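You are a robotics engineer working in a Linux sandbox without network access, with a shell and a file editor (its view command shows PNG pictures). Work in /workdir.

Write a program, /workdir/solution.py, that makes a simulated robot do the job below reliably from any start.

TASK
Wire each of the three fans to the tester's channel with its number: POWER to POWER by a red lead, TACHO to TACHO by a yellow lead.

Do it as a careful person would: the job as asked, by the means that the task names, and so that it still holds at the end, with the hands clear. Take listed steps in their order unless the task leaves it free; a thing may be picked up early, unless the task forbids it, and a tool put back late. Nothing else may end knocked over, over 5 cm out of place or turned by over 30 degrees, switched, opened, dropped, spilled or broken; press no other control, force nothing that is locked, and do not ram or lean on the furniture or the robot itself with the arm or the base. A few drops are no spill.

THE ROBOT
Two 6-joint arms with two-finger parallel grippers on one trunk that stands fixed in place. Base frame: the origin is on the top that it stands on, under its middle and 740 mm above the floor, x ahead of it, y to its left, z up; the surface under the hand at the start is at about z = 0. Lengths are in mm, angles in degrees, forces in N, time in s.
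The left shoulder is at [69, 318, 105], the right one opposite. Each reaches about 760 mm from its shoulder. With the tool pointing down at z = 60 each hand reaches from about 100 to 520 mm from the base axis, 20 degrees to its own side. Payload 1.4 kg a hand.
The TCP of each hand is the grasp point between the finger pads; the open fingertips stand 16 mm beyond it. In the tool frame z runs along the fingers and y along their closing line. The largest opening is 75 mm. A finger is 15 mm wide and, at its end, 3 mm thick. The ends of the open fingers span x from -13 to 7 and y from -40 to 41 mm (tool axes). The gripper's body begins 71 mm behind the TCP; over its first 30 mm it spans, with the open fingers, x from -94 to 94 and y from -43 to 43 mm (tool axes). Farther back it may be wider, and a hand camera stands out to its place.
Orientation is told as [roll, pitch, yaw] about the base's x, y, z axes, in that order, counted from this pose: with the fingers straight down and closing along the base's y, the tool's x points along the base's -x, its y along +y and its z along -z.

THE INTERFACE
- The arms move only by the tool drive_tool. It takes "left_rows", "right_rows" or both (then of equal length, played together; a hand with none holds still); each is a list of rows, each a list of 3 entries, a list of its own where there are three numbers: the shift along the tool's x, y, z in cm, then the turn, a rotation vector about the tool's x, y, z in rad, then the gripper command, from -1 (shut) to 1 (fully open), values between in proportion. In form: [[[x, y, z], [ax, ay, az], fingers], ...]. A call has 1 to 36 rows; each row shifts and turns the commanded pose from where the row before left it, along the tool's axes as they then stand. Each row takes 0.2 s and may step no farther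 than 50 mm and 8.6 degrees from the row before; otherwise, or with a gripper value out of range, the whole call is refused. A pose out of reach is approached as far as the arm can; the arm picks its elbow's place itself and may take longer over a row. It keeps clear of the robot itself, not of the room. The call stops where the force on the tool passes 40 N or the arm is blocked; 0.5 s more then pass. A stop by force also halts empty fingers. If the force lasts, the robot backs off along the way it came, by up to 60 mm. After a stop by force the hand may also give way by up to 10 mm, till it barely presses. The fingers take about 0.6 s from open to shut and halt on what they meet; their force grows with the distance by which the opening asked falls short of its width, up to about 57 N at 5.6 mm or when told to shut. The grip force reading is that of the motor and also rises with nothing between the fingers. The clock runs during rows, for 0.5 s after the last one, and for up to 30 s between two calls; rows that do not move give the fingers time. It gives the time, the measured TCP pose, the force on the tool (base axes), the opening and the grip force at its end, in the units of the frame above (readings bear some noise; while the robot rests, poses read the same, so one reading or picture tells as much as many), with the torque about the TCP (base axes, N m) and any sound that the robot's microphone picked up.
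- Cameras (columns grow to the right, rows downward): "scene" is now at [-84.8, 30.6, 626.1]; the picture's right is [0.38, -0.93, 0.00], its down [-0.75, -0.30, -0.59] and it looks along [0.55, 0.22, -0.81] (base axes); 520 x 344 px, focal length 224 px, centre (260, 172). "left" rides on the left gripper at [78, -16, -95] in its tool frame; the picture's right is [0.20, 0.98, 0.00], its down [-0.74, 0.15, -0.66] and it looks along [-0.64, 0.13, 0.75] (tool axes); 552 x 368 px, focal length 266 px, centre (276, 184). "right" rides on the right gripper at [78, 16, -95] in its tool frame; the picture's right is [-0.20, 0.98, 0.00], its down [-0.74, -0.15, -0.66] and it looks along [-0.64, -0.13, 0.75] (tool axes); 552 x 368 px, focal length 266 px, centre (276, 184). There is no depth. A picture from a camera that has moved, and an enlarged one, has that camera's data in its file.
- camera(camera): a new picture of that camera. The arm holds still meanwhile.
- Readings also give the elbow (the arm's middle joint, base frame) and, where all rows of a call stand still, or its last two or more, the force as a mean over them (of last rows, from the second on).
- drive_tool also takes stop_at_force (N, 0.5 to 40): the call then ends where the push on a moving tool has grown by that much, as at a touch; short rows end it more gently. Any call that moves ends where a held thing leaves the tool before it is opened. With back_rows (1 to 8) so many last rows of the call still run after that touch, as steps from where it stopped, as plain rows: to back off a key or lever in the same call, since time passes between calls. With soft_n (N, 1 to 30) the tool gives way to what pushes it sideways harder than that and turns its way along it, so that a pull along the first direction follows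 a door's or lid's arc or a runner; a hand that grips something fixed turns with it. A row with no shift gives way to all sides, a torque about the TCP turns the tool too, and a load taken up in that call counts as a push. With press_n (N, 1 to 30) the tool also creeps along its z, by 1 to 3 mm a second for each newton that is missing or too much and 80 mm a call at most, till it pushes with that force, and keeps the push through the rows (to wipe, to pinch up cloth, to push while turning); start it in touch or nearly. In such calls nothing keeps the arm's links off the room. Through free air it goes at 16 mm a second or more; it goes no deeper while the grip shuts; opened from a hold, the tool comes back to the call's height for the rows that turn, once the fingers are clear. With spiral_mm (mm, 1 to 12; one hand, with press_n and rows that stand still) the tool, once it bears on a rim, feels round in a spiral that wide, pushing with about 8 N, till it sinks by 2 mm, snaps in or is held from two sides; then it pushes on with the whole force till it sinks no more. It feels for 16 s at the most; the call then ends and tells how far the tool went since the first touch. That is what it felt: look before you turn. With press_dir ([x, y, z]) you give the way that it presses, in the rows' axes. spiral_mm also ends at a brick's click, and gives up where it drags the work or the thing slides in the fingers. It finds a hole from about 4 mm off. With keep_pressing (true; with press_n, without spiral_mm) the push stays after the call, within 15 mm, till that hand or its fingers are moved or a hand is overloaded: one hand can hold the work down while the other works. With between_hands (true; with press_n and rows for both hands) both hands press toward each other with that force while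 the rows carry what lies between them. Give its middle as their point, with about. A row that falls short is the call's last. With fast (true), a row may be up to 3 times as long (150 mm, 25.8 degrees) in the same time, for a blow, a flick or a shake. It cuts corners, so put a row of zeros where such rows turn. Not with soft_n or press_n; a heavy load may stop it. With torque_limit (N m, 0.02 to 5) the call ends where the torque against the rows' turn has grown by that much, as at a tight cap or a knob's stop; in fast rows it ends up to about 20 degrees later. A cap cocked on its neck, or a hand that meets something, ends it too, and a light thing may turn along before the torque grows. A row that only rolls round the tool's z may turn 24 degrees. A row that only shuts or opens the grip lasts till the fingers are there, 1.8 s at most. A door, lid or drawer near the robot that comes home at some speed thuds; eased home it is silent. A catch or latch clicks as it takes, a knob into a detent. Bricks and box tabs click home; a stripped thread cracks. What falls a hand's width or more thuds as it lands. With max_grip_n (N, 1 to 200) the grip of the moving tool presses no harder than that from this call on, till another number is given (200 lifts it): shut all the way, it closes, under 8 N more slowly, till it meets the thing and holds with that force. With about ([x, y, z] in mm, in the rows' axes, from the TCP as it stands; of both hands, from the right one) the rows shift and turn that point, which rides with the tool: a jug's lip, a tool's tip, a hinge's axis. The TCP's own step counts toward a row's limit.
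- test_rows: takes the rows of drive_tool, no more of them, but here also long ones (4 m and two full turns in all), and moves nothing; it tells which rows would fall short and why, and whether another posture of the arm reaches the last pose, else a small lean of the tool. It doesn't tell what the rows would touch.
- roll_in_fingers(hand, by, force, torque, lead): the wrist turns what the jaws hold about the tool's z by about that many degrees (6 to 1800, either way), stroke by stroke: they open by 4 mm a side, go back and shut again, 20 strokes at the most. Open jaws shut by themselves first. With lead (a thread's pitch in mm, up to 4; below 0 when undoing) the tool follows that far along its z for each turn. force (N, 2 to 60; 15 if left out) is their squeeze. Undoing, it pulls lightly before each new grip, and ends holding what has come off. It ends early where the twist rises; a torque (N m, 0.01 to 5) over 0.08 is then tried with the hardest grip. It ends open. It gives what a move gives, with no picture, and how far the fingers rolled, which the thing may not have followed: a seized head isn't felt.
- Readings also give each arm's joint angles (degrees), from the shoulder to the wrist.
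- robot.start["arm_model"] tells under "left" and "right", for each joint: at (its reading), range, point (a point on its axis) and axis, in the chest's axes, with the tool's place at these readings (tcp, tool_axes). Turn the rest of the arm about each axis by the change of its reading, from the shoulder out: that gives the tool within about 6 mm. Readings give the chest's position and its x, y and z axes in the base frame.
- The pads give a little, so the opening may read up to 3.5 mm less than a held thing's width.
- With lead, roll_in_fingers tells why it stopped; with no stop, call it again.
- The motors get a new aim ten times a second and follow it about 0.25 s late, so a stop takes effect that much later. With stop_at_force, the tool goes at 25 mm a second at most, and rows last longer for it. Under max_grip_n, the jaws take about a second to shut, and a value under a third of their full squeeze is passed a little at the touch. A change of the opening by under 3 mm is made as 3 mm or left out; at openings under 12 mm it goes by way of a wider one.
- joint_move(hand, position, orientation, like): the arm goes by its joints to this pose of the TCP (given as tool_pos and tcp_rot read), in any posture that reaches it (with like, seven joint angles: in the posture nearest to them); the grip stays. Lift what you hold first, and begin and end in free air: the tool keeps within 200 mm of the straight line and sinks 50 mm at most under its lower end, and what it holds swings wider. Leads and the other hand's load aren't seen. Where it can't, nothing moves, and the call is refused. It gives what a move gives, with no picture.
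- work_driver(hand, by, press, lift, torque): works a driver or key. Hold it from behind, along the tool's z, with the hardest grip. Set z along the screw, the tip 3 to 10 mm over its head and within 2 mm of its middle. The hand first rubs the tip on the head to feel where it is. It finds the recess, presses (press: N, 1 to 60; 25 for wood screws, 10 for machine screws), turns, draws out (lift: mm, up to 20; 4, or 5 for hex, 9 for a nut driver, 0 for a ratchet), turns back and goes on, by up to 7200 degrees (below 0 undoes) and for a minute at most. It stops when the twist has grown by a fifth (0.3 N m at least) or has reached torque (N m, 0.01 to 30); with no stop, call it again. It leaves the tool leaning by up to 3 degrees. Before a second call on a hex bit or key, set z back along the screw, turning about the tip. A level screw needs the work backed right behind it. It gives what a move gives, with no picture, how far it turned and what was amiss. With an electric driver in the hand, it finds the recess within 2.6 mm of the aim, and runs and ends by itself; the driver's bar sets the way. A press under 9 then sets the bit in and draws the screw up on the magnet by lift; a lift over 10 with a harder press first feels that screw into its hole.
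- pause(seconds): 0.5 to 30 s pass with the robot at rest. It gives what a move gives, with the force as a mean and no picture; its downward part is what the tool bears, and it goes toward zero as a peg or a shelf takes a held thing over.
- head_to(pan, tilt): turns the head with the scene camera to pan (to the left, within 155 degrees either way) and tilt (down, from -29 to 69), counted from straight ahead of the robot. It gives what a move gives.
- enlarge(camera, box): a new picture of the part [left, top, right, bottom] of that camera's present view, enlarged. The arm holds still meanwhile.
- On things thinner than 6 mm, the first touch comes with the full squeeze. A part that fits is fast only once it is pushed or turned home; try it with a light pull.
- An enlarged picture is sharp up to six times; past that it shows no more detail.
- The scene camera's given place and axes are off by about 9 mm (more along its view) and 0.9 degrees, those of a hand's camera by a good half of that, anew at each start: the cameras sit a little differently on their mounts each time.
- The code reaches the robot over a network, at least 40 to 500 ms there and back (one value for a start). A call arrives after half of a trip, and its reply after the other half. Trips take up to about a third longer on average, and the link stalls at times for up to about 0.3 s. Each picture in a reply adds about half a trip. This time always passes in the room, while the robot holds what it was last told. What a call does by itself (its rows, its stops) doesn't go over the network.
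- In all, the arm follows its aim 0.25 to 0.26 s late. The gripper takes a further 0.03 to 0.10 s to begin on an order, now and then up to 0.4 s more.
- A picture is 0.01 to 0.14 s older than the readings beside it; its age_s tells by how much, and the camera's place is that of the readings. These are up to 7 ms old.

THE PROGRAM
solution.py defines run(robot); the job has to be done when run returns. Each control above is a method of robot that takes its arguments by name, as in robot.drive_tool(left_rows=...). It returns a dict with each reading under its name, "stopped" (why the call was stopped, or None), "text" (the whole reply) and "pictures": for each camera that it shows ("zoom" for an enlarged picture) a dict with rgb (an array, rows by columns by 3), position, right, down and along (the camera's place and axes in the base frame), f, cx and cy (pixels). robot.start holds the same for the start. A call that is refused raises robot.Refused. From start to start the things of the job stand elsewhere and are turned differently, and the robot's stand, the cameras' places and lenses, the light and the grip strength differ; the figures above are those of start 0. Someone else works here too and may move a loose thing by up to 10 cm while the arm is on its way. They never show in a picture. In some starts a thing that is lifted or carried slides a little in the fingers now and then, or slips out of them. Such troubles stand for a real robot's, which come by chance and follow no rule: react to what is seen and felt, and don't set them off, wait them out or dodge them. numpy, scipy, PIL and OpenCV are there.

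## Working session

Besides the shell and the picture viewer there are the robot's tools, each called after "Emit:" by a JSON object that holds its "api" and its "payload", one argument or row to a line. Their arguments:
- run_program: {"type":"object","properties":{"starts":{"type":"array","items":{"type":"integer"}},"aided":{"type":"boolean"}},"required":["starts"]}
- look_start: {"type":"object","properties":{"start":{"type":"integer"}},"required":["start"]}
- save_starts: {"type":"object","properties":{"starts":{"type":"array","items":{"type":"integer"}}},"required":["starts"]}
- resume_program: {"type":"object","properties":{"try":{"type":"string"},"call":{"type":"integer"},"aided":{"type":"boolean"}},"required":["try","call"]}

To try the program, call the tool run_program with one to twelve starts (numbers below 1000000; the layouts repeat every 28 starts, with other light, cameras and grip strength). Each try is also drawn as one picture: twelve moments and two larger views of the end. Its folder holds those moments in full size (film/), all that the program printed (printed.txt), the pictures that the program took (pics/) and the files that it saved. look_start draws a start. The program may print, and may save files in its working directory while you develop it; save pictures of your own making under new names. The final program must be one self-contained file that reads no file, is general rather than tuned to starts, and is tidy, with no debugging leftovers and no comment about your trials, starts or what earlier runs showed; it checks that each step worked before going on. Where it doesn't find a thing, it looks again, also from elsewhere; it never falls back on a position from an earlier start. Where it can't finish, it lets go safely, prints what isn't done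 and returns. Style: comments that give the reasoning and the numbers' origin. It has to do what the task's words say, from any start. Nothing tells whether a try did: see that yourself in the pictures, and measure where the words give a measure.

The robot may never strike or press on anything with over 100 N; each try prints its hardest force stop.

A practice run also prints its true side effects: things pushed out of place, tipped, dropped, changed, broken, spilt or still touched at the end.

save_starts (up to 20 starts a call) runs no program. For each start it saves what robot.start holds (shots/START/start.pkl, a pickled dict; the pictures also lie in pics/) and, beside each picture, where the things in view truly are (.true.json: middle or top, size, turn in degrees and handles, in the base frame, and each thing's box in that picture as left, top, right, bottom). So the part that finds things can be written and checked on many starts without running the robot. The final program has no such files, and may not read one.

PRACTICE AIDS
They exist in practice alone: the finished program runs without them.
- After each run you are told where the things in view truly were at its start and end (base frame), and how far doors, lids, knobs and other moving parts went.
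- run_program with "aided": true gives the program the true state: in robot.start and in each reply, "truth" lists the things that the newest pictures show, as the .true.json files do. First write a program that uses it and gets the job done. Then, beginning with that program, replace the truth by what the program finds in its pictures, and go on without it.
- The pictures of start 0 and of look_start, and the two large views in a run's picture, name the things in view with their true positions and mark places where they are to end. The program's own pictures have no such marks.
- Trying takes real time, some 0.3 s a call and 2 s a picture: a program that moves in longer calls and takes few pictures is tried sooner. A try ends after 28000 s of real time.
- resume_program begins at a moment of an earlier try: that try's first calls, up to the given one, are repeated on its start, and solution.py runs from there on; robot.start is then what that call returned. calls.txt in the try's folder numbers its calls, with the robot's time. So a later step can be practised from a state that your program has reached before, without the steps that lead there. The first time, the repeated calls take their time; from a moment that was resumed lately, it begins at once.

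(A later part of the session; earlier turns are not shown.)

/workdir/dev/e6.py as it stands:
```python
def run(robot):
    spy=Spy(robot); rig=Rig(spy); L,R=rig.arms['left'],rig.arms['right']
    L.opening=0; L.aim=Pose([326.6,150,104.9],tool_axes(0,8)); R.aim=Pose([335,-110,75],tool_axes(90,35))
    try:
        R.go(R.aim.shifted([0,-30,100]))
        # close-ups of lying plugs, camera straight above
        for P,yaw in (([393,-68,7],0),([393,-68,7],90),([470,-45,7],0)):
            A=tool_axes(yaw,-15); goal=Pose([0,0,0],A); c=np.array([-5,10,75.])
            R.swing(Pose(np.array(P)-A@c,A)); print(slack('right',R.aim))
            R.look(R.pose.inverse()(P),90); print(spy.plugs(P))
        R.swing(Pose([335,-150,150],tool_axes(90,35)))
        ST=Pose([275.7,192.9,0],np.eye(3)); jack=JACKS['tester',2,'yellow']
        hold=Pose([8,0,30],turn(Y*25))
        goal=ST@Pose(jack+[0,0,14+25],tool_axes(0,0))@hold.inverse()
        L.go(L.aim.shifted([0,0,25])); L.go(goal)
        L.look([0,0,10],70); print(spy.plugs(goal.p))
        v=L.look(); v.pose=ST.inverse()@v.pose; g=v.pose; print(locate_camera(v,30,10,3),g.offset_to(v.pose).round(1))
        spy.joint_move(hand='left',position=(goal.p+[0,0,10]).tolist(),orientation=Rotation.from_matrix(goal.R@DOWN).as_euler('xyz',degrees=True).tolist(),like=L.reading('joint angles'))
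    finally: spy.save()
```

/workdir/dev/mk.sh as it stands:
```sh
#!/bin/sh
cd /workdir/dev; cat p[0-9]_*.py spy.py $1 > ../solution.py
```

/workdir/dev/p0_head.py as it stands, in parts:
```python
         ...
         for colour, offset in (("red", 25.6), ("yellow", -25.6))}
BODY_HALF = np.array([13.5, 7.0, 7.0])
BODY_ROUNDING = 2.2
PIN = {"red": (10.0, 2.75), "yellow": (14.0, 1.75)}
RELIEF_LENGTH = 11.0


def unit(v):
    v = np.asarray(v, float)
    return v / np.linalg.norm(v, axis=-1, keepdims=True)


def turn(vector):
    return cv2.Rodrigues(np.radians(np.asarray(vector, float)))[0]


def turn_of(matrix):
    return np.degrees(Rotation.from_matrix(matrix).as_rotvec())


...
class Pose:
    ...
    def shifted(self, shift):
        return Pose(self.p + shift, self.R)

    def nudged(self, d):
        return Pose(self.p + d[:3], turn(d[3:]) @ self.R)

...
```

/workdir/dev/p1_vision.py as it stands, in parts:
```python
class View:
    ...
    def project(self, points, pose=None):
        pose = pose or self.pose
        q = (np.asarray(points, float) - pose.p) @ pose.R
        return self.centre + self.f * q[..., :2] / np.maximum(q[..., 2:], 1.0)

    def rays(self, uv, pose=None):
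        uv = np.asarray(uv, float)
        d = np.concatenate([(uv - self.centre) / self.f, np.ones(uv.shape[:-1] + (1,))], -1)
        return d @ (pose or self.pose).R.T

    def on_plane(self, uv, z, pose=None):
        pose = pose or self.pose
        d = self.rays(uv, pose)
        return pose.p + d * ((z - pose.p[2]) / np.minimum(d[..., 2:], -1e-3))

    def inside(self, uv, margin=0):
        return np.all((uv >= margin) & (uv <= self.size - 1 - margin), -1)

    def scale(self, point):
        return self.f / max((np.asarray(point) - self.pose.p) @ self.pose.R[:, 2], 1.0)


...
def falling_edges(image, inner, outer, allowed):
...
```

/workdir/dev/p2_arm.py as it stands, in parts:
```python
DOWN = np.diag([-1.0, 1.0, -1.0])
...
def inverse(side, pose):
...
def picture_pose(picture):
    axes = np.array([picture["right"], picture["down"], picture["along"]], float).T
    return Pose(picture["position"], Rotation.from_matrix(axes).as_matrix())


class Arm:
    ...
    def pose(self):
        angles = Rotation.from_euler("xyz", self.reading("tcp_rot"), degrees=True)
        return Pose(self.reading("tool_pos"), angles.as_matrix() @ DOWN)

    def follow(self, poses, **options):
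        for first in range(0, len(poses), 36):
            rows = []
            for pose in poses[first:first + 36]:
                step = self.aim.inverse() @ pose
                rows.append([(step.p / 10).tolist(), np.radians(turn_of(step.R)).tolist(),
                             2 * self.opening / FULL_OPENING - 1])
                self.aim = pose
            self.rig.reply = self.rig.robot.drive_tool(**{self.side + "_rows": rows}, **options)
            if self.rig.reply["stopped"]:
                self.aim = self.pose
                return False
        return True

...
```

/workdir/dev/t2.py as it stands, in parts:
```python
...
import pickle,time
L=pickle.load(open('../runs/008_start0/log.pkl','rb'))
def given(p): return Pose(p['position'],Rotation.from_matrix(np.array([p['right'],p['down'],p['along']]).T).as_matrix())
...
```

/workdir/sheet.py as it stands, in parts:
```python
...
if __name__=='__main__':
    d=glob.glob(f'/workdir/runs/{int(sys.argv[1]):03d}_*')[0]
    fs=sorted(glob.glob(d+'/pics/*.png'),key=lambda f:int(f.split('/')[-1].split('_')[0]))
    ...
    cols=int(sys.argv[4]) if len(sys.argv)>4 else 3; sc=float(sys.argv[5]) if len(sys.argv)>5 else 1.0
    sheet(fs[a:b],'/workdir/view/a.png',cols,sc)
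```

Emit:
{"api": "resume_program", "payload": {
  "try": "008_start0",
  "call": 37,
  "aided": true
}}

```text
start 0: the program crashed; ended at 45 s after 0 calls; force stops 0; side effects: ri yellow0 b is still touched; ri yellow0 is still touched; picture: runs/009_start0/film.png
truly, at the start (base frame, mm): red test lead middle [261.0, 489.0, 3.0]; red plug middle [183.0, 420.0, 7.0], turned -115.0 degrees; red plug middle [223.0, 393.0, 7.0], turned -114.0 degrees; red test lead middle [355.0, -164.0, 3.0]; red plug middle [345.0, -62.0, 7.0], turned -94.0 degrees; red plug middle [393.0, -68.0, 7.0], turned -81.0 degrees; red test lead middle [441.0, 520.0, 4.0]; red plug middle [475.0, 422.0, 7.0], turned -154.0 degrees; red plug middle [517.0, 450.0, 7.0], turned -96.0 degrees; yellow test lead middle [178.0, -107.0, 3.0]; yellow plug middle [184.0, -2.0, 7.0], turned -105.0 degrees; yellow plug middle [230.0, -16.0, 7.0], turned -113.0 degrees; yellow test lead middle [424.0, 562.0, 4.0]; yellow plug middle [364.0, 476.0, 7.0], turned -108.0 degrees; yellow plug middle [412.0, 455.0, 7.0], turned -38.0 degrees; yellow test lead middle [468.0, -138.0, 3.0]
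truly, at the end (base frame, mm): red test lead middle [355.0, -164.0, 3.0]; red plug middle [345.0, -62.0, 7.0], turned -87.0 degrees; red plug middle [393.0, -68.0, 7.0], turned -81.0 degrees; red test lead middle [441.0, 520.0, 4.0]; red plug middle [475.0, 422.0, 7.0], turned -154.0 degrees; red plug middle [517.0, 450.0, 7.0], turned -96.0 degrees; yellow test lead middle [371.0, 84.0, 70.0]; yellow plug middle [256.0, 26.0, 10.0], turned 19.0 degrees; yellow plug middle [327.0, 151.0, 81.0], turned -1.0 degrees; yellow plug middle [364.0, 476.0, 7.0], turned -108.0 degrees; yellow plug middle [412.0, 455.0, 7.0], turned -38.0 degrees; yellow test lead middle [468.0, -138.0, 3.0]; yellow plug middle [477.0, -33.0, 7.0], turned 72.0 degrees; yellow plug middle [523.0, -48.0, 7.0], turned -115.0 degrees; blue run-in bench bin middle [705.0, -225.0, 50.0], turned -88.0 degrees
Traceback (most recent call last):
  File "solution.py", line 354, in run
    spy=Spy(robot); rig=Rig(spy); L,R=rig.arms['left'],rig.arms['right']
                        ~~~^^^^^
  File "solution.py", line 317, in __init__
    self.arms = {side: Arm(self, side) for side in ARM_BASE}
                       ~~~^^^^^^^^^^^^
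  File "solution.py", line 271, in __init__
    picture = rig.robot.start["pictures"][side]
              ~~~~~~~~~~~~~~~~~~~~~~~~~~~^^^^^^
KeyError: 'right'
```

```bash
cd /workdir/dev; sed -i 's/        picture = rig.robot.start\["pictures"\]\[side\]/        picture = rig.robot.camera(camera=side)["pictures"][side]/' p2_arm.py; sed -i "s/470,-45,7/477,-33,7/" e6.py; ./mk.sh e6.py
```

```text
(no output)
```

Emit:
{"api": "resume_program", "payload": {
  "try": "008_start0",
  "call": 37,
  "aided": true
}}

```text
start 0: the program ran to its end; ended at 63 s after 15 calls; force stops 0; side effects: ri yellow0 b is still touched; ri yellow0 is still touched; picture: runs/010_start0/film.png
truly, at the start (base frame, mm): red test lead middle [261.0, 489.0, 3.0]; red plug middle [183.0, 420.0, 7.0], turned -115.0 degrees; red plug middle [223.0, 393.0, 7.0], turned -114.0 degrees; red test lead middle [355.0, -164.0, 3.0]; red plug middle [345.0, -62.0, 7.0], turned -94.0 degrees; red plug middle [393.0, -68.0, 7.0], turned -81.0 degrees; red test lead middle [441.0, 520.0, 4.0]; red plug middle [475.0, 422.0, 7.0], turned -154.0 degrees; red plug middle [517.0, 450.0, 7.0], turned -96.0 degrees; yellow test lead middle [178.0, -107.0, 3.0]; yellow plug middle [184.0, -2.0, 7.0], turned -105.0 degrees; yellow plug middle [230.0, -16.0, 7.0], turned -113.0 degrees; yellow test lead middle [424.0, 562.0, 4.0]; yellow plug middle [364.0, 476.0, 7.0], turned -108.0 degrees; yellow plug middle [412.0, 455.0, 7.0], turned -38.0 degrees; yellow test lead middle [468.0, -138.0, 3.0]
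truly, at the end (base frame, mm): red test lead middle [261.0, 489.0, 3.0]; red plug middle [183.0, 420.0, 7.0], turned -115.0 degrees; red plug middle [223.0, 393.0, 7.0], turned -114.0 degrees; red test lead middle [355.0, -164.0, 3.0]; red plug middle [345.0, -62.0, 7.0], turned -87.0 degrees; red plug middle [393.0, -68.0, 7.0], turned -81.0 degrees; red test lead middle [441.0, 520.0, 4.0]; red plug middle [517.0, 450.0, 7.0], turned -96.0 degrees; yellow test lead middle [336.0, 107.0, 92.0]; yellow plug middle [261.0, 16.0, 11.0], turned 109.0 degrees; yellow plug middle [276.0, 167.0, 104.0], turned -1.0 degrees; yellow test lead middle [424.0, 562.0, 4.0]; yellow plug middle [364.0, 476.0, 7.0], turned -108.0 degrees; yellow plug middle [412.0, 455.0, 7.0], turned -38.0 degrees; yellow test lead middle [468.0, -138.0, 3.0]; yellow plug middle [477.0, -33.0, 7.0], turned 72.0 degrees
  [1] pic 0 left
  [2] pic 1 right
  [3] drive r t47.4 [334.7, -140.4, 172.1] [0.3, -34.7, 89.8] F[-4.3, -1.8, -4.6] w74.9 g0.1   ["right joints allow a turn about the tool's z of=[200.0, -50.0]"]
  [4] drive r t50.5 [399.5, -87.8, 99.2] [7.7, 1.9, 20.4] F[-6.0, -2.7, -2.6] w74.9 g0.0   ['right hand out of reach, approached as far as the arm can=row 12 (row 12: joint 4 at its end (1 is at the shoulder); short by 4.0 mm and 3.0 degrees)', "right joints allow a turn about the tool's z of=[110.0, -130.0]"]
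-99.0
  [5] pic 2 right
[('r', [345.0, -62.0, 7.0], -87.0, 90), ('r', [393.0, -68.0, 7.0], -81.0, 90)]
  [6] drive r t54.1 [377.2, -71.7, 100.5] [-9.8, 7.9, 106.6] F[-2.5, -3.3, -1.7] w74.9 g0.0   ["right joints allow a turn about the tool's z of=[190.0, -50.0]"]
-13.104807675963741
  [7] pic 3 right
[('r', [345.0, -62.0, 7.0], -87.0, 90), ('r', [393.0, -68.0, 7.0], -81.0, 90)]
  [8] drive r t56.1 [411.5, -52.2, 109.5] [-6.9, 1.4, 77.4] F[-9.4, -7.3, -4.7] w74.9 g0.0   ['right hand out of reach, approached as far as the arm can=row 5 (row 5: joint 4 at its end (1 is at the shoulder); short by 5.0 mm and 4.0 degrees)', "right joints allow a turn about the tool's z of=[0.0, -80.0]"]
-99.0
  [9] pic 4 right
[('y', [477.0, -33.0, 7.0], 72.0, 91), ('y', [523.0, -48.0, 7.0], -115.0, 90)]
  [10] drive r t58.7 [440.9, -151.8, 127.8] [-2.9, -14.4, 125.1] F[-1.3, -1.2, -1.8] w74.9 g0.0   ['right hand out of reach, approached as far as the arm can=row 8 (row 8: joint 4 at its end (1 is at the shoulder); short by 5.0 mm and 2.0 degrees)', "right joints allow a turn about the tool's z of=[0.0, -10.0]"]
  [11] drive l t59.6 [325.9, 151.3, 126.7] [0.6, -7.9, -0.1] F[-3.8, 2.5, -3.9] w13.0 g57.2   ["left joints allow a turn about the tool's z of=[150.0, -90.0]"]
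  [12] drive l t61.0 [269.4, 168.2, 115.7] [0.1, -24.6, -0.2] F[5.5, -0.9, 2.7] w13.0 g57.2   ["left joints allow a turn about the tool's z of=[170.0, -80.0]"]
  [13] pic 5 left
[('y', [276.0, 168.0, 96.0], -1.0, 2)]
  [14] pic 6 left
(492, array([228.05713, 233.23438, 227.17236], dtype=float32)) [-5.9  4.2 -2.3 -1.3  0.1 -0.5]
  [15] joint l t62.6 [269.9, 167.8, 123.7] [-0.1, -24.7, 0.1] F[-0.4, 0.8, -2.2] w13.0 g57.2 {'hand': 'left', 'position': [270.2719144440722, 167.3, 125.5701797050251], 'orientation': [0.0, -24.999999999999996, 0.0], 'like': [36.2, -16.4, 0.0, 121.0, 55.1, 104.3, 33.5]}
```

```bash
cd /workdir; cat > ls.py <<'E'
import sys,glob,pickle,cv2,numpy as np
d=glob.glob(f'/workdir/runs/{int(sys.argv[1]):03d}_*')[0]
L=pickle.load(open(d+'/log.pkl','rb'))
idx=[]
for a in sys.argv[2].split(','):
    if ':' in a:
        p=[int(x) if x else None for x in a.split(':')]; idx+=list(range(len(L)))[slice(*p)]
    else: idx.append(int(a)%len(L))
cols=int(sys.argv[3]) if len(sys.argv)>3 else 3; sc=float(sys.argv[4]) if len(sys.argv)>4 else 1
w,h=int(552*sc),int(368*sc); W=np.zeros((h*((len(idx)+cols-1)//cols),w*cols,3),'u1')
for k,i in enumerate(idx):
    im=L[i]['rgb']
    if im.ndim==1: im=cv2.imdecode(im,1)
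    s=min(w/im.shape[1],h/im.shape[0]); im=cv2.resize(im,(int(im.shape[1]*s),int(im.shape[0]*s)),interpolation=cv2.INTER_AREA if s<1 else cv2.INTER_CUBIC).copy()
    cv2.putText(im,f"{i} [{L[i].get('n')}]",(3,14),0,.5,(255,255,255),1)
    W[k//cols*h:k//cols*h+im.shape[0],k%cols*w:k%cols*w+im.shape[1]]=im
cv2.imwrite('/workdir/view/a.png',W[...,::-1]); print(len(L))
E
python ls.py 10 2:7
```

```text
7
```

View /workdir/view/a.png

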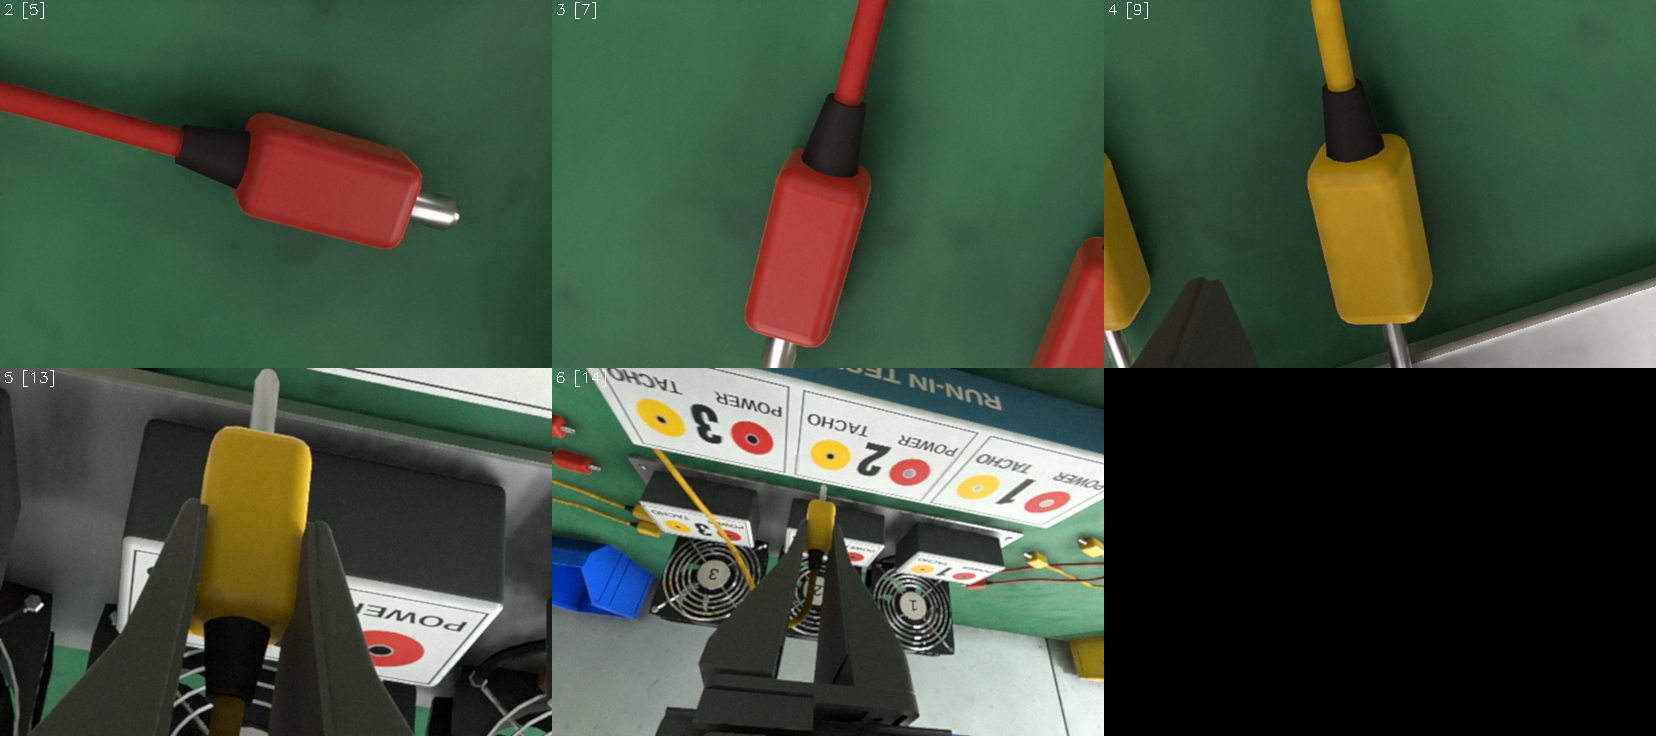

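```bash
cd /workdir/dev; cat > t3.py <<'E'
exec(open('p0_head.py').read()); exec(open('p1_vision.py').read()); exec(open('p2_arm.py').read())
import pickle,time
L=pickle.load(open('../runs/010_start0/log.pkl','rb')); L8=pickle.load(open('../runs/008_start0/log.pkl','rb'))
def body(q,D):
    r=D['round']; d=np.abs(q+[0,0,D['len']/2])-(np.array([7,7,D['len']/2])-r)
    return np.linalg.norm(np.maximum(d,0),axis=-1)+np.minimum(d.max(-1),0)-r
def cone(q,z0,z1,r0,r1):
    "z0<z1"
    rad=np.hypot(q[...,0],q[...,1]); z=q[...,2]
    a=rad-(r0+(r1-r0)*np.clip((z-z0)/(z1-z0),0,1)); b=np.maximum(z0-z,z-z1)
    return np.hypot(np.maximum(a,0),np.maximum(b,0))+np.minimum(np.maximum(a,b),0)
def along(view,uv,P,centre,half=22,n=111):
    I=P.inverse(); d=unit(view.rays(uv))@P.R; o=I(view.pose.p)
    t=(d@(np.array(centre)-o))[:,None]+np.linspace(-half,half,n)
    return o+d[:,None]*t[...,None]
def miss(view,uv,P,D):
    q=along(view,uv,P,[0,0,-18],n=221)
    b=body(q,D).min(1); c=cone(q,-D['len']-D['rl'],-D['len'],D['r1'],D['r0']).min(1)
    k=cone(q,-D['len']-D['rl']-30,-D['len']-D['rl'],2,2).min(1)
    return b,c,k
def contour(view,colour,seed):
    m=view.mask[colour].astype('u1'); n,lab=cv2.connectedComponents(m); m=(lab==lab[seed[1],seed[0]]).astype('u1')
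    c=max(cv2.findContours(m,cv2.RETR_EXTERNAL,cv2.CHAIN_APPROX_NONE)[0],key=len)[:,0].astype(float)
    t=np.roll(c,-4,0)-np.roll(c,4,0); nrm=unit(np.c_[-t[:,1],t[:,0]])
    uv,ok=falling_edges(view.tint[colour],c-4*nrm,c+4*nrm,lambda uv:1.)
    return uv[ok][::2]
def frame(z,x):
    z=unit(z); y=unit(np.cross(z,x)); return np.array([np.cross(y,z),y,z]).T
cases=[]
for p,col,seed,front,rear in ((L[2],'red',(330,185),(410,205),(245,158)),(L[3],'red',(255,250),(232,335),(283,165)),(L[4],'yellow',(262,240),(288,318),(250,150))):
    v=View(p,picture_pose(p)); a,b=v.on_plane(np.array([front,rear]),7)
    cases.append((v,contour(v,col,seed),Pose(a,frame(a-b,Z)),False))
for p,seed in ((L[5],(257,150)),(L8[11],(257,120))):
    r=p['r']; T=Pose(r['left_tool_pos'],Rotation.from_euler('xyz',r['left_tcp_rot'],degrees=True).as_matrix()@DOWN)
    v=View(p,T.inverse()@picture_pose(p)); cases.append((v,contour(v,'yellow',seed),Pose([6,0,28],turn(Y*25)),True))
D0=dict(len=27.,round=2.2,rl=11.,r0=4.3,r1=3.)
free=['len','round','r0']
def res(x):
    D=dict(D0); D.update(zip(free,x)); out=[]
    for k,(v,uv,P,held) in enumerate(cases):
        d=x[len(free)+6*k:][:6]; b,c,_=miss(v,uv,P.nudged(d),D)
        out.append(np.maximum(b,-c)); out.append((d[[3,5]] if held else d[3:5])*0.02)
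    return np.concatenate(out)
x=np.r_[[D0[k] for k in free],np.zeros(6*len(cases))]
for sc in (2,.5,.1):
    s=least_squares(res,x,loss='cauchy',f_scale=sc,diff_step=None,max_nfev=25,x_scale=1); x=s.x; print(x[:len(free)].round(2),np.median(abs(s.fun)))
D=dict(D0); D.update(zip(free,x)); tiles=[]
for k,(v,uv,P,held) in enumerate(cases):
    P=P.nudged(x[len(free)+6*k:][:6]); print(P.p.round(1),P.R[:,2].round(3),P.R[:,0].round(3),turn_of(P.R).round(1) if held else '')
    g=np.stack(np.meshgrid(np.arange(0,552,1.),np.arange(0,368,1.)),-1).reshape(-1,2)
    im=cv2.resize(v.rgb.astype('u1'),None,fx=2,fy=2,interpolation=cv2.INTER_CUBIC)
    b,c,_=miss(v,uv,P,D); e=np.maximum(b,-c)
    for u,ee in zip(uv,e): cv2.circle(im,tuple((u*2+.5).round().astype(int)),1,(0,255,255) if abs(ee)<.15 else (255,0,255),-1)
    ang=np.linspace(0,6.283,60); ring=lambda z,r: np.c_[r*np.cos(ang),r*np.sin(ang),z+0*ang]
    pl,pr=PIN['red' if k<2 else 'yellow']
    for z,r in ((-D['len'],D['r0']),(-D['len']-D['rl'],D['r1']),(0,pr),(pl-1.2,pr),(pl,pr-1.2)):
        for u in v.project(P(ring(z,r))): cv2.circle(im,tuple((u*2+.5).round().astype(int)),0,(80,80,255),-1)
    c0=int(v.project(P([0,0,-12]))[0]*2); c0=np.clip(c0-330,0,1104-660); tiles.append(im[:,c0:c0+660])
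cv2.imwrite('../view/a.png',np.vstack([np.hstack(tiles[:3]),np.hstack(tiles[3:]+[tiles[0]*0])])[...,::-1])
E
time python t3.py
```

```text
[28.29  2.84  4.51] 0.053870500846811886
[28.26  2.81  4.5 ] 0.050002380141377194
[27.99  3.12  4.38] 0.028251853194322774
[390.8 -48.   12.3] [0.141 0.99  0.009] [-0.059 -0.     0.998] 
[396.4 -49.1  20.3] [0.143 0.989 0.045] [-0.068 -0.036  0.997] 
[479.3 -20.   23.1] [0.329 0.943 0.048] [-0.073 -0.025  0.997] 
[ 2.2 -3.  33. ] [0.433 0.004 0.901] [ 0.901  0.011 -0.433] [-0.1 25.7  0.7]
[ 0.8 -2.8 34.1] [0.447 0.015 0.894] [ 0.894 -0.045 -0.446] [-1.4 26.6 -2.3]
real	1m9.381s
user	1m6.232s
sys	0m8.944s
```

View /workdir/view/a.png

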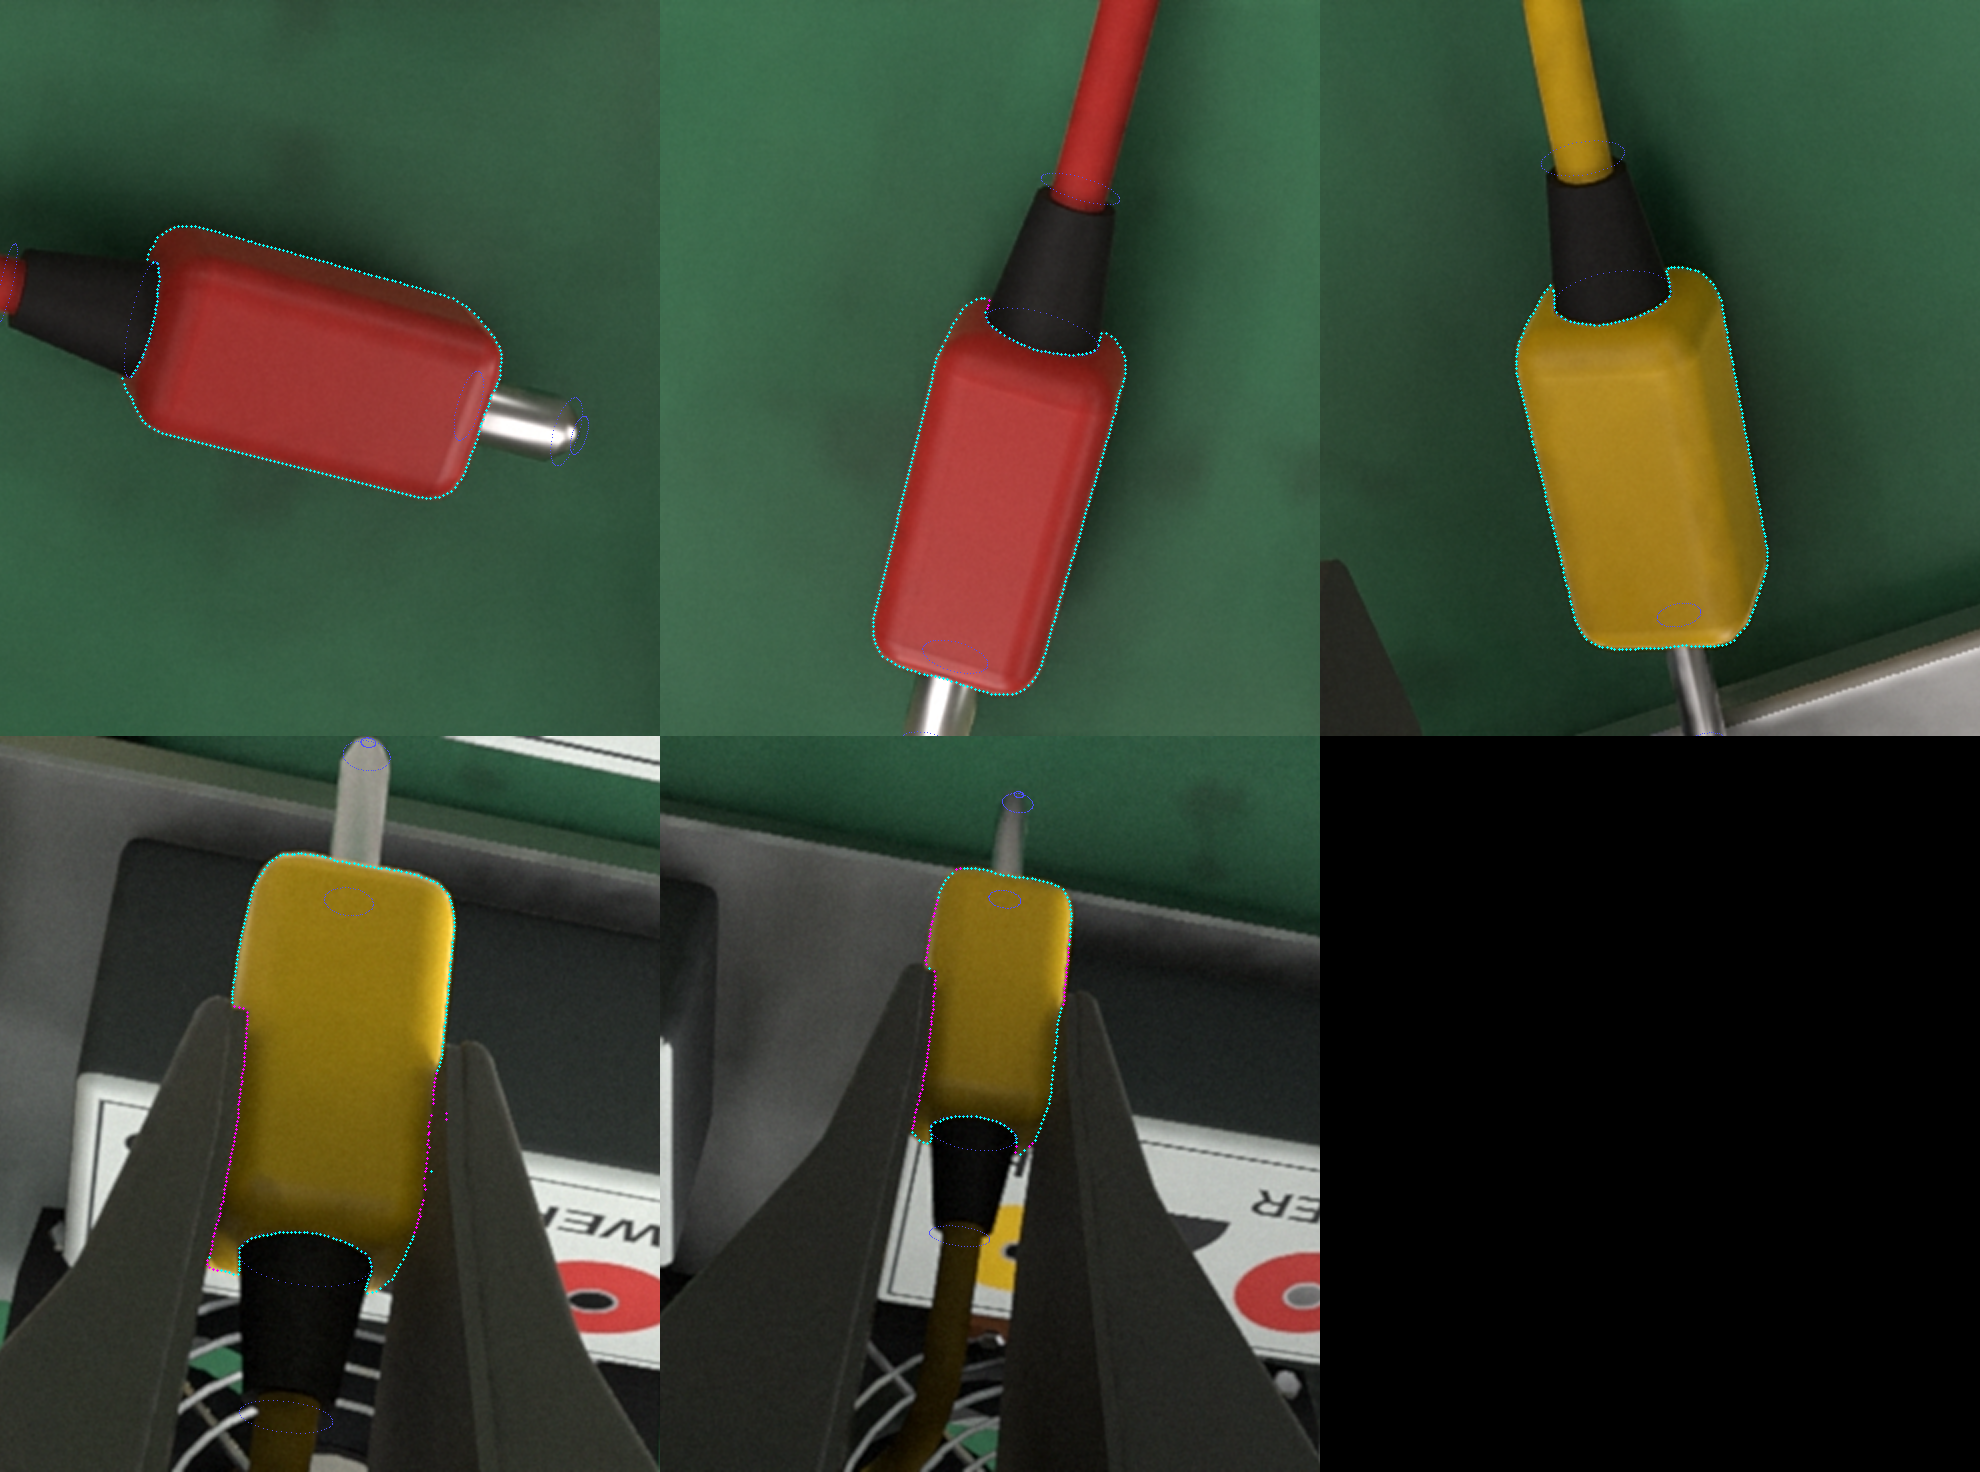

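```bash
cd /workdir/dev; tail -3 ../runs/010_start0/calls.txt; python - <<'E'
import re
s=open('p0_head.py').read()
s=s.replace('''BODY_HALF = np.array([13.5, 7.0, 7.0])
BODY_ROUNDING = 2.2
PIN = {"red": (10.0, 2.75), "yellow": (14.0, 1.75)}
RELIEF_LENGTH = 11.0
''','''BODY_LENGTH, BODY_WIDTH, BODY_ROUNDING = 28.0, 14.0, 3.1
RELIEF_LENGTH, RELIEF_RADII = 10.0, (4.4, 2.6)
PIN = {"red": 10.0, "yellow": 14.0}
''')
open('p0_head.py','w').write(s)
s=open('p1_vision.py').read()
s+='''

def improve(misfit, d, sigma, noise, tolerance):
    r = misfit(d)
    jacobian = np.array([misfit(d + 0.01 * e) - r for e in np.eye(len(d))]).T / 0.01
    weighted = jacobian.T / (noise ** 2 * (1 + (r / tolerance) ** 2))
    return d - np.linalg.solve(weighted @ jacobian + np.diag(sigma ** -2.0), weighted @ r + d / sigma ** 2)


def body_distance(q):
    half = np.array([BODY_WIDTH, BODY_WIDTH, BODY_LENGTH]) / 2
    d = np.abs(q + Z * half[2]) - half + BODY_ROUNDING
    return np.linalg.norm(np.maximum(d, 0), axis=-1) + np.minimum(d.max(-1), 0) - BODY_ROUNDING


def relief_distance(q):
    depth = -q[..., 2] - BODY_LENGTH
    a = np.hypot(q[..., 0], q[..., 1]) - np.interp(depth, (0, RELIEF_LENGTH), RELIEF_RADII)
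    b = np.maximum(-depth, depth - RELIEF_LENGTH)
    return np.hypot(np.maximum(a, 0), np.maximum(b, 0)) + np.minimum(np.maximum(a, b), 0)


def nearest_on_rays(view, rays, plug, distance):
    depth, inverse = rays @ (plug([0, 0, -19]) - view.pose.p), plug.inverse()
    for reach in (22.0, 2.2, 0.22):
        tried = depth[:, None] + np.linspace(-reach, reach, 21)
        best = distance(inverse(view.pose.p + rays[:, None] * tried[..., None])).argmin(1)
        depth = tried[np.arange(len(rays)), best]
    return view.pose.p + rays * depth[:, None]


def outline(view, colour, region):
    contour = max(cv2.findContours(region.astype(np.uint8), cv2.RETR_EXTERNAL, cv2.CHAIN_APPROX_NONE)[0], key=len)
    points = contour[:, 0].astype(float)
    n = int(np.clip(len(points) / 80, 2, 5))
    tangent = np.roll(points, -n, 0) - np.roll(points, n, 0) + 1e-6
    across = unit(tangent[:, ::-1] * [-1, 1]) * (n + 1)
    uv, found = falling_edges(view.tint[colour], points - across, points + across, lambda uv: 1.0)
    uv = uv[found & view.inside(uv, 2)]
    return uv[::len(uv) // 160 + 1]


def fit_plug(view, uv, guess, sigma, gripped=False):
    rays, d = unit(view.rays(uv)), np.zeros(6)
    pixel = 1 / view.scale(guess.p)
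    noise = 0.03 + 0.3 * pixel
    for tolerance in (4, 3, 2, 1, 0.5, 0.5, 0.25, 0.25, 0.1, 0.1):
        plug = guess.nudged(d)
        body, relief = (nearest_on_rays(view, rays, plug, shape) for shape in (body_distance, relief_distance))
        local = plug.inverse()(body)
        from_behind = plug.inverse()(view.pose.p)[2] < -BODY_LENGTH
        notch = from_behind & (-relief_distance(plug.inverse()(relief)) > body_distance(local))
        used = ~(gripped & ~notch & (np.abs(local[:, 1]) > 4.0) & (local[:, 2] < -11) & (local[:, 2] > -26))
        points = np.where(notch[:, None], relief, body)

        def misfit(d):
            q = guess.nudged(d).inverse()(points)
            return np.where(notch, -relief_distance(q), body_distance(q))[used]

        d = improve(misfit, d, np.asarray(sigma, float), 3 * noise, max(tolerance, 1.5 * noise))
    return guess.nudged(d), float(np.mean(np.abs(misfit(d)) < 2.5 * noise))


def held_plug(view, colour, guess):
    """view.pose in the tool frame"""
    px = view.scale(guess.p)
    kernel = cv2.getStructuringElement(cv2.MORPH_ELLIPSE, (int(3 * px) | 1,) * 2)
    count, labels = cv2.connectedComponents(cv2.morphologyEx(view.mask[colour].astype(np.uint8), cv2.MORPH_OPEN, kernel))
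    probes = view.project(guess(np.c_[np.zeros((20, 2)), np.linspace(-24, -4, 20)])).round().astype(int)
    hits = np.bincount(labels[probes[:, 1].clip(0, view.size[1] - 1), probes[:, 0].clip(0, view.size[0] - 1)], minlength=2)
    if hits[1:].max() < 4:
        return None, 0.0
    region = labels == 1 + hits[1:].argmax()
    region = cv2.dilate(region.astype(np.uint8), kernel) & view.mask[colour]
    middle = np.argwhere(region).mean(0)[::-1]
    shift = (middle - view.project(guess([0, 0, -13]))) / px
    guess = guess.shifted(view.pose.R[:, :2] @ shift)
    return fit_plug(view, outline(view, colour, region), guess, [10, 10, 10, 3, 30, 3], gripped=True)
'''
open('p1_vision.py','w').write(s)
s=open('p2_arm.py').read()
s=s.replace('''            if self.rig.reply["stopped"]:''','''            if self.rig.reply["stopped"] or "out of reach" in self.rig.reply["text"]:''')
open('p2_arm.py','w').write(s)
E
cat > lib.py <<'E'
import glob,pickle,time,sys
for _f in sorted(glob.glob('/workdir/dev/p[0-9]_*.py')): exec(compile(open(_f).read(),_f,'exec'))
def log(n):
    L=pickle.load(open(glob.glob(f'/workdir/runs/{n:03d}_*')[0]+'/log.pkl','rb'))
    for p in L:
        if p['rgb'].ndim==1: p['rgb']=cv2.imdecode(p['rgb'],1)
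    return L
def tool_of(p,h=None):
    r=p['r']; h=h or p['cam']; return Pose(r[h+'_tool_pos'],Rotation.from_euler('xyz',r[h+'_tcp_rot'],degrees=True).as_matrix()@DOWN)
np.set_printoptions(suppress=True,linewidth=200)
E
cat > t4.py <<'E'
exec(open('lib.py').read())
for p in (log(10)[5],log(8)[11],log(10)[6],log(8)[12]):
    v=View(p,tool_of(p).inverse()@picture_pose(p))
    for g in (Pose([6,0,28],turn(Y*25)),Pose([0,0,24],turn(Y*10)),Pose([10,0,30],turn(Y*45))):
        t=time.time(); P,q=held_plug(v,'yellow',g); print(P.p.round(1),turn_of(P.R).round(1),round(q,2),P(Z*14).round(1),round(time.time()-t,2))
E
python t4.py
```

```text
50 61.2 s enlarge
51 61.5 s camera
52 62.6 s joint_move
[ 3.6 -3.2 29.9] [-0.7 22.  -1.2] 0.83 [ 8.8 -3.1 42.8] 0.02
[ 4.4 -3.4 28.2] [-1.2 20.6 -2.3] 0.78 [ 9.3 -3.2 41.3] 0.02
[ 1.3 -2.8 34.9] [ 0.8 27.7  2.1] 0.84 [ 7.8 -2.9 47.3] 0.02
[ 2.6 -3.4 30.1] [-0.7 22.  -1.1] 0.84 [ 7.8 -3.3 43.1] 0.02
[ 3.9 -3.7 27.3] [-0.9 19.4 -2.5] 0.74 [ 8.6 -3.6 40.5] 0.02
[-0.2 -2.9 36.4] [ 1.2 29.3  2.6] 0.79 [ 6.6 -3.  48.6] 0.02
[ 3.7 -3.1 29.8] [ 0.1 23.  -0.6] 0.9 [ 9.1 -3.1 42.7] 0.02
[ 4.3 -3.2 28.3] [-0.3 21.5 -1.1] 0.88 [ 9.5 -3.2 41.3] 0.02
[ 0.7 -2.4 36.6] [ 1.1 31.6  2.9] 0.86 [ 8.1 -2.5 48.5] 0.02
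[ 2.7 -3.6 29.7] [-0.1 22.6 -0.7] 0.89 [ 8.1 -3.6 42.6] 0.02
[ 3.1 -3.7 28.8] [-0.3 21.3 -1.2] 0.87 [ 8.2 -3.6 41.8] 0.02
[-0.4 -3.1 36.9] [ 1.4 31.7  2. ] 0.94 [ 7.  -3.3 48.8] 0.02
```

```bash
cd /workdir/dev; sed -i 's/for tolerance in (4, 3, 2, 1, 0.5, 0.5, 0.25, 0.25, 0.1, 0.1):/for tolerance in np.geomspace(5, 0.1, 24):/; s/\[10, 10, 10, 3, 30, 3\]/[10, 10, 10, 0.5, 30, 0.5]/' p1_vision.py; python t4.py; cat > t5.py <<'E'
exec(open('lib.py').read())
p=log(10)[5]
v=View(p,tool_of(p).inverse()@picture_pose(p))
_o=outline
def outline(*a):
    global UV; UV=_o(*a); return UV
P,q=held_plug(v,'yellow',Pose([6,0,28],turn(Y*25)))
rays=unit(v.rays(UV)); b=nearest_on_rays(v,rays,P,body_distance); c=nearest_on_rays(v,rays,P,relief_distance)
lb=P.inverse()(b)
for u,l,x,y in zip(UV,lb,body_distance(lb),relief_distance(P.inverse()(c))): print(u.round(),l.round(1),x.round(2),y.round(2))
E
python t5.py | awk 'NR%2==0'
```

```text
[ 2.8 -3.1 31.6] [-0.2 24.   0.1] 0.89 [ 8.5 -3.1 44.3] 0.05
[ 3.5 -3.2 30.1] [-0.4 22.4 -0.2] 0.86 [ 8.8 -3.1 43. ] 0.05
[ 1.6 -2.8 34.3] [ 0.1 27.2  0.3] 0.88 [ 8.  -2.8 46.8] 0.05
[ 1.5 -3.2 32.7] [-0.1 25.   0.2] 0.86 [ 7.4 -3.1 45.4] 0.04
[ 2.5 -3.4 30.2] [-0.3 21.9 -0.1] 0.82 [ 7.7 -3.4 43.2] 0.04
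[ 0.7 -3.  34.4] [ 0.  27.   0.2] 0.94 [ 7.  -3.  46.9] 0.04
[ 2.9 -2.9 31.6] [ 0.1 24.9  0. ] 0.93 [ 8.8 -2.9 44.3] 0.04
[ 3.2 -3.  30.8] [ 0. 24. -0.] 0.91 [ 8.9 -3.  43.6] 0.04
[ 1.3 -2.6 35.2] [ 0.  29.6  0.1] 0.93 [ 8.2 -2.6 47.4] 0.04
[ 2.3 -3.5 30.8] [ 0.  23.8 -0. ] 0.89 [ 7.9 -3.5 43.6] 0.04
[ 2.4 -3.5 30.5] [-0.  23.5 -0. ] 0.89 [ 7.9 -3.5 43.4] 0.04
[-0.1 -3.  36.2] [ 0.2 30.5  0.1] 0.94 [ 7.  -3.1 48.3] 0.04
[226.  59.] [ 5.5 -5.3 -0.8] 0.04 23.25
[219.  63.] [ 5.1 -6.1 -1.3] -0.02 22.8
[214.  70.] [ 4.4 -6.6 -2.1] -0.14 22.03
[210.  77.] [ 3.6 -7.  -2.9] -0.01 21.13
[208.  85.] [ 1.7 -7.  -2.9] -0.0 20.24
[206.  93.] [-0.3 -7.  -2.9] 0.0 19.3
[204. 101.] [-2.3 -7.  -2.9] 0.03 18.36
[203. 109.] [-4.  -7.  -3.1] -0.01 17.42
[202. 117.] [-4.  -7.  -4.5] -0.02 16.48
[201. 125.] [-4.  -7.  -5.8] -0.02 15.53
[200. 133.] [-4.  -6.9 -7.1] -0.09 14.6
[208. 137.] [-4.  -5.8 -7.7] -1.23 13.9
[207. 146.] [-4.  -5.7 -9.1] -1.34 12.86
[207. 154.] [ -4.   -5.6 -10.4] -1.4 11.89
[206. 162.] [ -4.   -5.5 -11.7] -1.48 10.92
[205. 170.] [ -4.   -5.5 -12.9] -1.47 9.97
[204. 178.] [ -4.   -5.5 -14.2] -1.49 9.02
[203. 186.] [ -4.   -5.5 -15.5] -1.52 8.07
[202. 194.] [ -4.   -5.4 -16.7] -1.57 7.11
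[201. 202.] [ -4.   -5.5 -18. ] -1.55 6.2
[199. 210.] [ -4.   -5.5 -19.2] -1.47 5.3
[198. 218.] [ -4.   -5.6 -20.5] -1.39 4.42
[196. 226.] [ -4.   -5.6 -21.7] -1.36 3.6
[195. 234.] [ -4.   -5.7 -22.9] -1.3 2.84
[193. 242.] [ -4.   -5.8 -24.1] -1.22 2.22
[191. 250.] [ -4.2  -5.9 -25.3] -1.02 1.85
[188. 260.] [ -4.8  -6.1 -26.5] -0.25 1.98
[204. 257.] [ -4.4  -4.1 -25.9] -1.99 0.01
[211. 251.] [ -3.9  -3.3 -25. ] -2.99 0.01
[219. 249.] [ -3.7  -2.3 -24.7] -3.32 -0.03
[227. 248.] [ -3.5  -1.2 -24.5] -3.54 -0.03
[235. 248.] [ -3.3  -0.2 -24.3] -3.7 0.01
[243. 248.] [ -3.2   0.9 -24.3] -3.74 0.02
[251. 251.] [ -3.3   2.1 -24.4] -3.63 -0.03
[260. 254.] [ -3.5   3.2 -24.5] -3.47 -0.02
[268. 259.] [ -3.7   4.4 -25.1] -2.55 -0.01
[269. 268.] [ -4.3   4.9 -26. ] -1.57 -0.12
[269. 278.] [ -4.8   5.  -27.3] -0.33 0.16
[278. 272.] [ -4.3   6.1 -26.4] -0.38 1.15
[283. 265.] [ -3.3   6.5 -25.7] -0.34 1.56
[287. 257.] [ -0.6   6.5 -25.7] -0.34 2.26
[291. 250.] [  1.8   6.5 -25.8] -0.32 3.09
[293. 241.] [  4.    6.4 -25.6] -0.5 3.96
[295. 234.] [  4.3   6.5 -24.7] -0.5 4.69
[296. 226.] [  4.3   6.5 -23.5] -0.48 5.54
[297. 216.] [  4.3   6.5 -22. ] -0.45 6.6
[297. 209.] [  4.3   6.5 -21.1] -0.43 7.31
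[298. 203.] [  4.3   6.5 -20.2] -0.44 8.01
[298. 196.] [  4.3   6.5 -19.1] -0.47 8.8
[299. 184.] [  4.3   6.5 -17.4] -0.48 10.07
[300. 176.] [  4.3   6.5 -16.1] -0.45 11.09
[302. 167.] [  4.3   6.7 -14.8] -0.28 12.11
[305. 160.] [  4.4   6.9 -13.6] -0.06 13.1
[306. 152.] [  4.4   6.9 -12.4] -0.04 14.02
[306. 144.] [  4.4   6.9 -11.1] -0.04 14.97
[307. 136.] [ 4.4  6.9 -9.9] -0.03 15.91
[308. 128.] [ 4.4  6.9 -8.6] -0.02 16.85
[309. 120.] [ 4.4  6.9 -7.3] -0.01 17.79
[310. 112.] [ 4.4  7.  -6. ] -0.0 18.73
[310. 104.] [ 4.4  6.9 -4.7] -0.01 19.67
[311.  96.] [ 4.4  7.  -3.5] 0.0 20.6
[311.  88.] [ 4.8  6.8 -2.5] -0.04 21.46
[309.  81.] [ 5.3  6.3 -1.7] 0.04 22.25
[304.  74.] [ 5.7  5.4 -1. ] 0.05 22.81
[296.  70.] [ 5.7  4.3 -0.7] -0.05 22.95
[288.  68.] [ 5.7  3.2 -0.6] 0.02 22.98
[280.  66.] [ 5.8  2.1 -0.6] 0.04 22.95
[272.  65.] [ 5.7  1.  -0.6] -0.01 22.9
[264.  64.] [ 5.7 -0.1 -0.6] -0.03 22.92
[256.  62.] [ 5.7 -1.2 -0.6] -0.02 22.98
[248.  61.] [ 5.7 -2.4 -0.6] 0.02 23.12
[240.  59.] [ 5.7 -3.4 -0.6] 0.03 23.26
[232.  59.] [ 5.6 -4.5 -0.7] -0.05 23.28
```

```bash
cd /workdir/dev; python - <<'E'
s=open('p1_vision.py').read()
a=s.index('def body_distance'); b=s.index('def outline')
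s=s[:a]+'''def plug_shapes():
    ball = unit(np.array([p for p in np.mgrid[-4:5, -4:5, -4:5].reshape(3, -1).T if np.abs(p).max() == 4]) + 1e-6)
    half = np.array([BODY_WIDTH, BODY_WIDTH, BODY_LENGTH]) / 2
    body = np.vstack([sign * (half - BODY_ROUNDING + BODY_ROUNDING * ball[(ball >= 0).all(1)])
                      for sign in np.mgrid[-1:2:2, -1:2:2, -1:2:2].reshape(3, -1).T]) - Z * half[2]
    relief = np.vstack([SPOKES * radius - Z * (BODY_LENGTH + depth)
                        for radius, depth in zip(RELIEF_RADII, (0, RELIEF_LENGTH))])
    return body, relief


SPOKES = np.array([turn(Z * a)[:, 0] for a in np.arange(0, 360, 7.5)])
BODY_SHAPE, RELIEF_SHAPE = plug_shapes()


def nearest_on_silhouette(view, plug, shape, uv):
    corners = view.project(plug(shape))
    first = cv2.convexHull(corners.astype(np.float32), returnPoints=False)[:, 0]
    second = np.roll(first, -1)
    edges = corners[second] - corners[first] + 1e-9
    normals = unit(edges[:, ::-1] * [1, -1])
    distances = uv @ normals.T - (corners[first] * normals).sum(1)
    k = distances.argmax(1)
    share = np.clip(((uv - corners[first[k]]) * edges[k]).sum(1) / (edges[k] ** 2).sum(1), 0, 1)[:, None]
    return distances.max(1), shape[first[k]] * (1 - share) + shape[second[k]] * share, normals[k]


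'''+s[b:]
a=s.index('def fit_plug'); b=s.index('def held_plug')
s=s[:a]+'''def fit_plug(view, uv, guess, sigma, gripped=False):
    d, scale = np.zeros(6), view.scale(guess.p)
    noise = 0.3 + 0.03 * scale
    for tolerance in np.geomspace(5, 0.1, 14) * scale:
        plug = guess.nudged(d)
        body, relief = (nearest_on_silhouette(view, plug, shape, uv) for shape in (BODY_SHAPE, RELIEF_SHAPE))
        notch = (plug.inverse()(view.pose.p)[2] < -BODY_LENGTH) & (-relief[0] > body[0])
        points, normals = (np.where(notch[:, None], relief[k], body[k]) for k in (1, 2))
        used = ~(gripped & ~notch & (np.abs(points[:, 1]) > 4.0) & (points[:, 2] < -8))

        def misfit(d):
            return ((uv - view.project(guess.nudged(d)(points))) * normals).sum(1)[used]

        d = improve(misfit, d, np.asarray(sigma, float), 3 * noise, max(tolerance, 1.5 * noise))
    return guess.nudged(d), float(np.mean(np.abs(misfit(d)) < 2.5 * noise))


'''+s[b:]
open('p1_vision.py','w').write(s)
E
python t4.py
```

```text
[ 2.7 -3.1 31.8] [-0.2 24.5  0.1] 0.96 [ 8.5 -3.  44.6] 0.01
[ 2.7 -3.1 31.8] [-0.2 24.4  0.1] 0.96 [ 8.5 -3.  44.6] 0.01
[ 2.7 -3.1 32. ] [-0.2 24.7  0.2] 0.97 [ 8.5 -3.  44.7] 0.01
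[ 1.6 -3.2 32.4] [-0.2 24.8  0.2] 0.98 [ 7.5 -3.2 45.1] 0.01
[ 1.6 -3.2 32.4] [-0.2 24.8  0.2] 0.98 [ 7.5 -3.2 45.1] 0.01
[ 1.6 -3.2 32.4] [-0.2 24.9  0.2] 0.98 [ 7.5 -3.2 45.1] 0.01
[ 4.2 -3.2 28.7] [-0.1 22.3 -0. ] 0.94 [ 9.5 -3.2 41.7] 0.01
[ 4.2 -3.2 28.7] [-0.1 22.3 -0. ] 0.94 [ 9.5 -3.2 41.6] 0.01
[ 4.2 -3.2 28.8] [-0.1 22.4 -0. ] 0.94 [ 9.5 -3.2 41.7] 0.01
[ 2.2 -3.5 31.1] [-0.  24.4  0. ] 0.95 [ 7.9 -3.5 43.8] 0.01
[ 2.2 -3.5 31. ] [-0.  24.3  0. ] 0.95 [ 8.  -3.5 43.8] 0.01
[ 2.1 -3.5 31.2] [-0.  24.5  0. ] 0.96 [ 7.9 -3.5 43.9] 0.01
```

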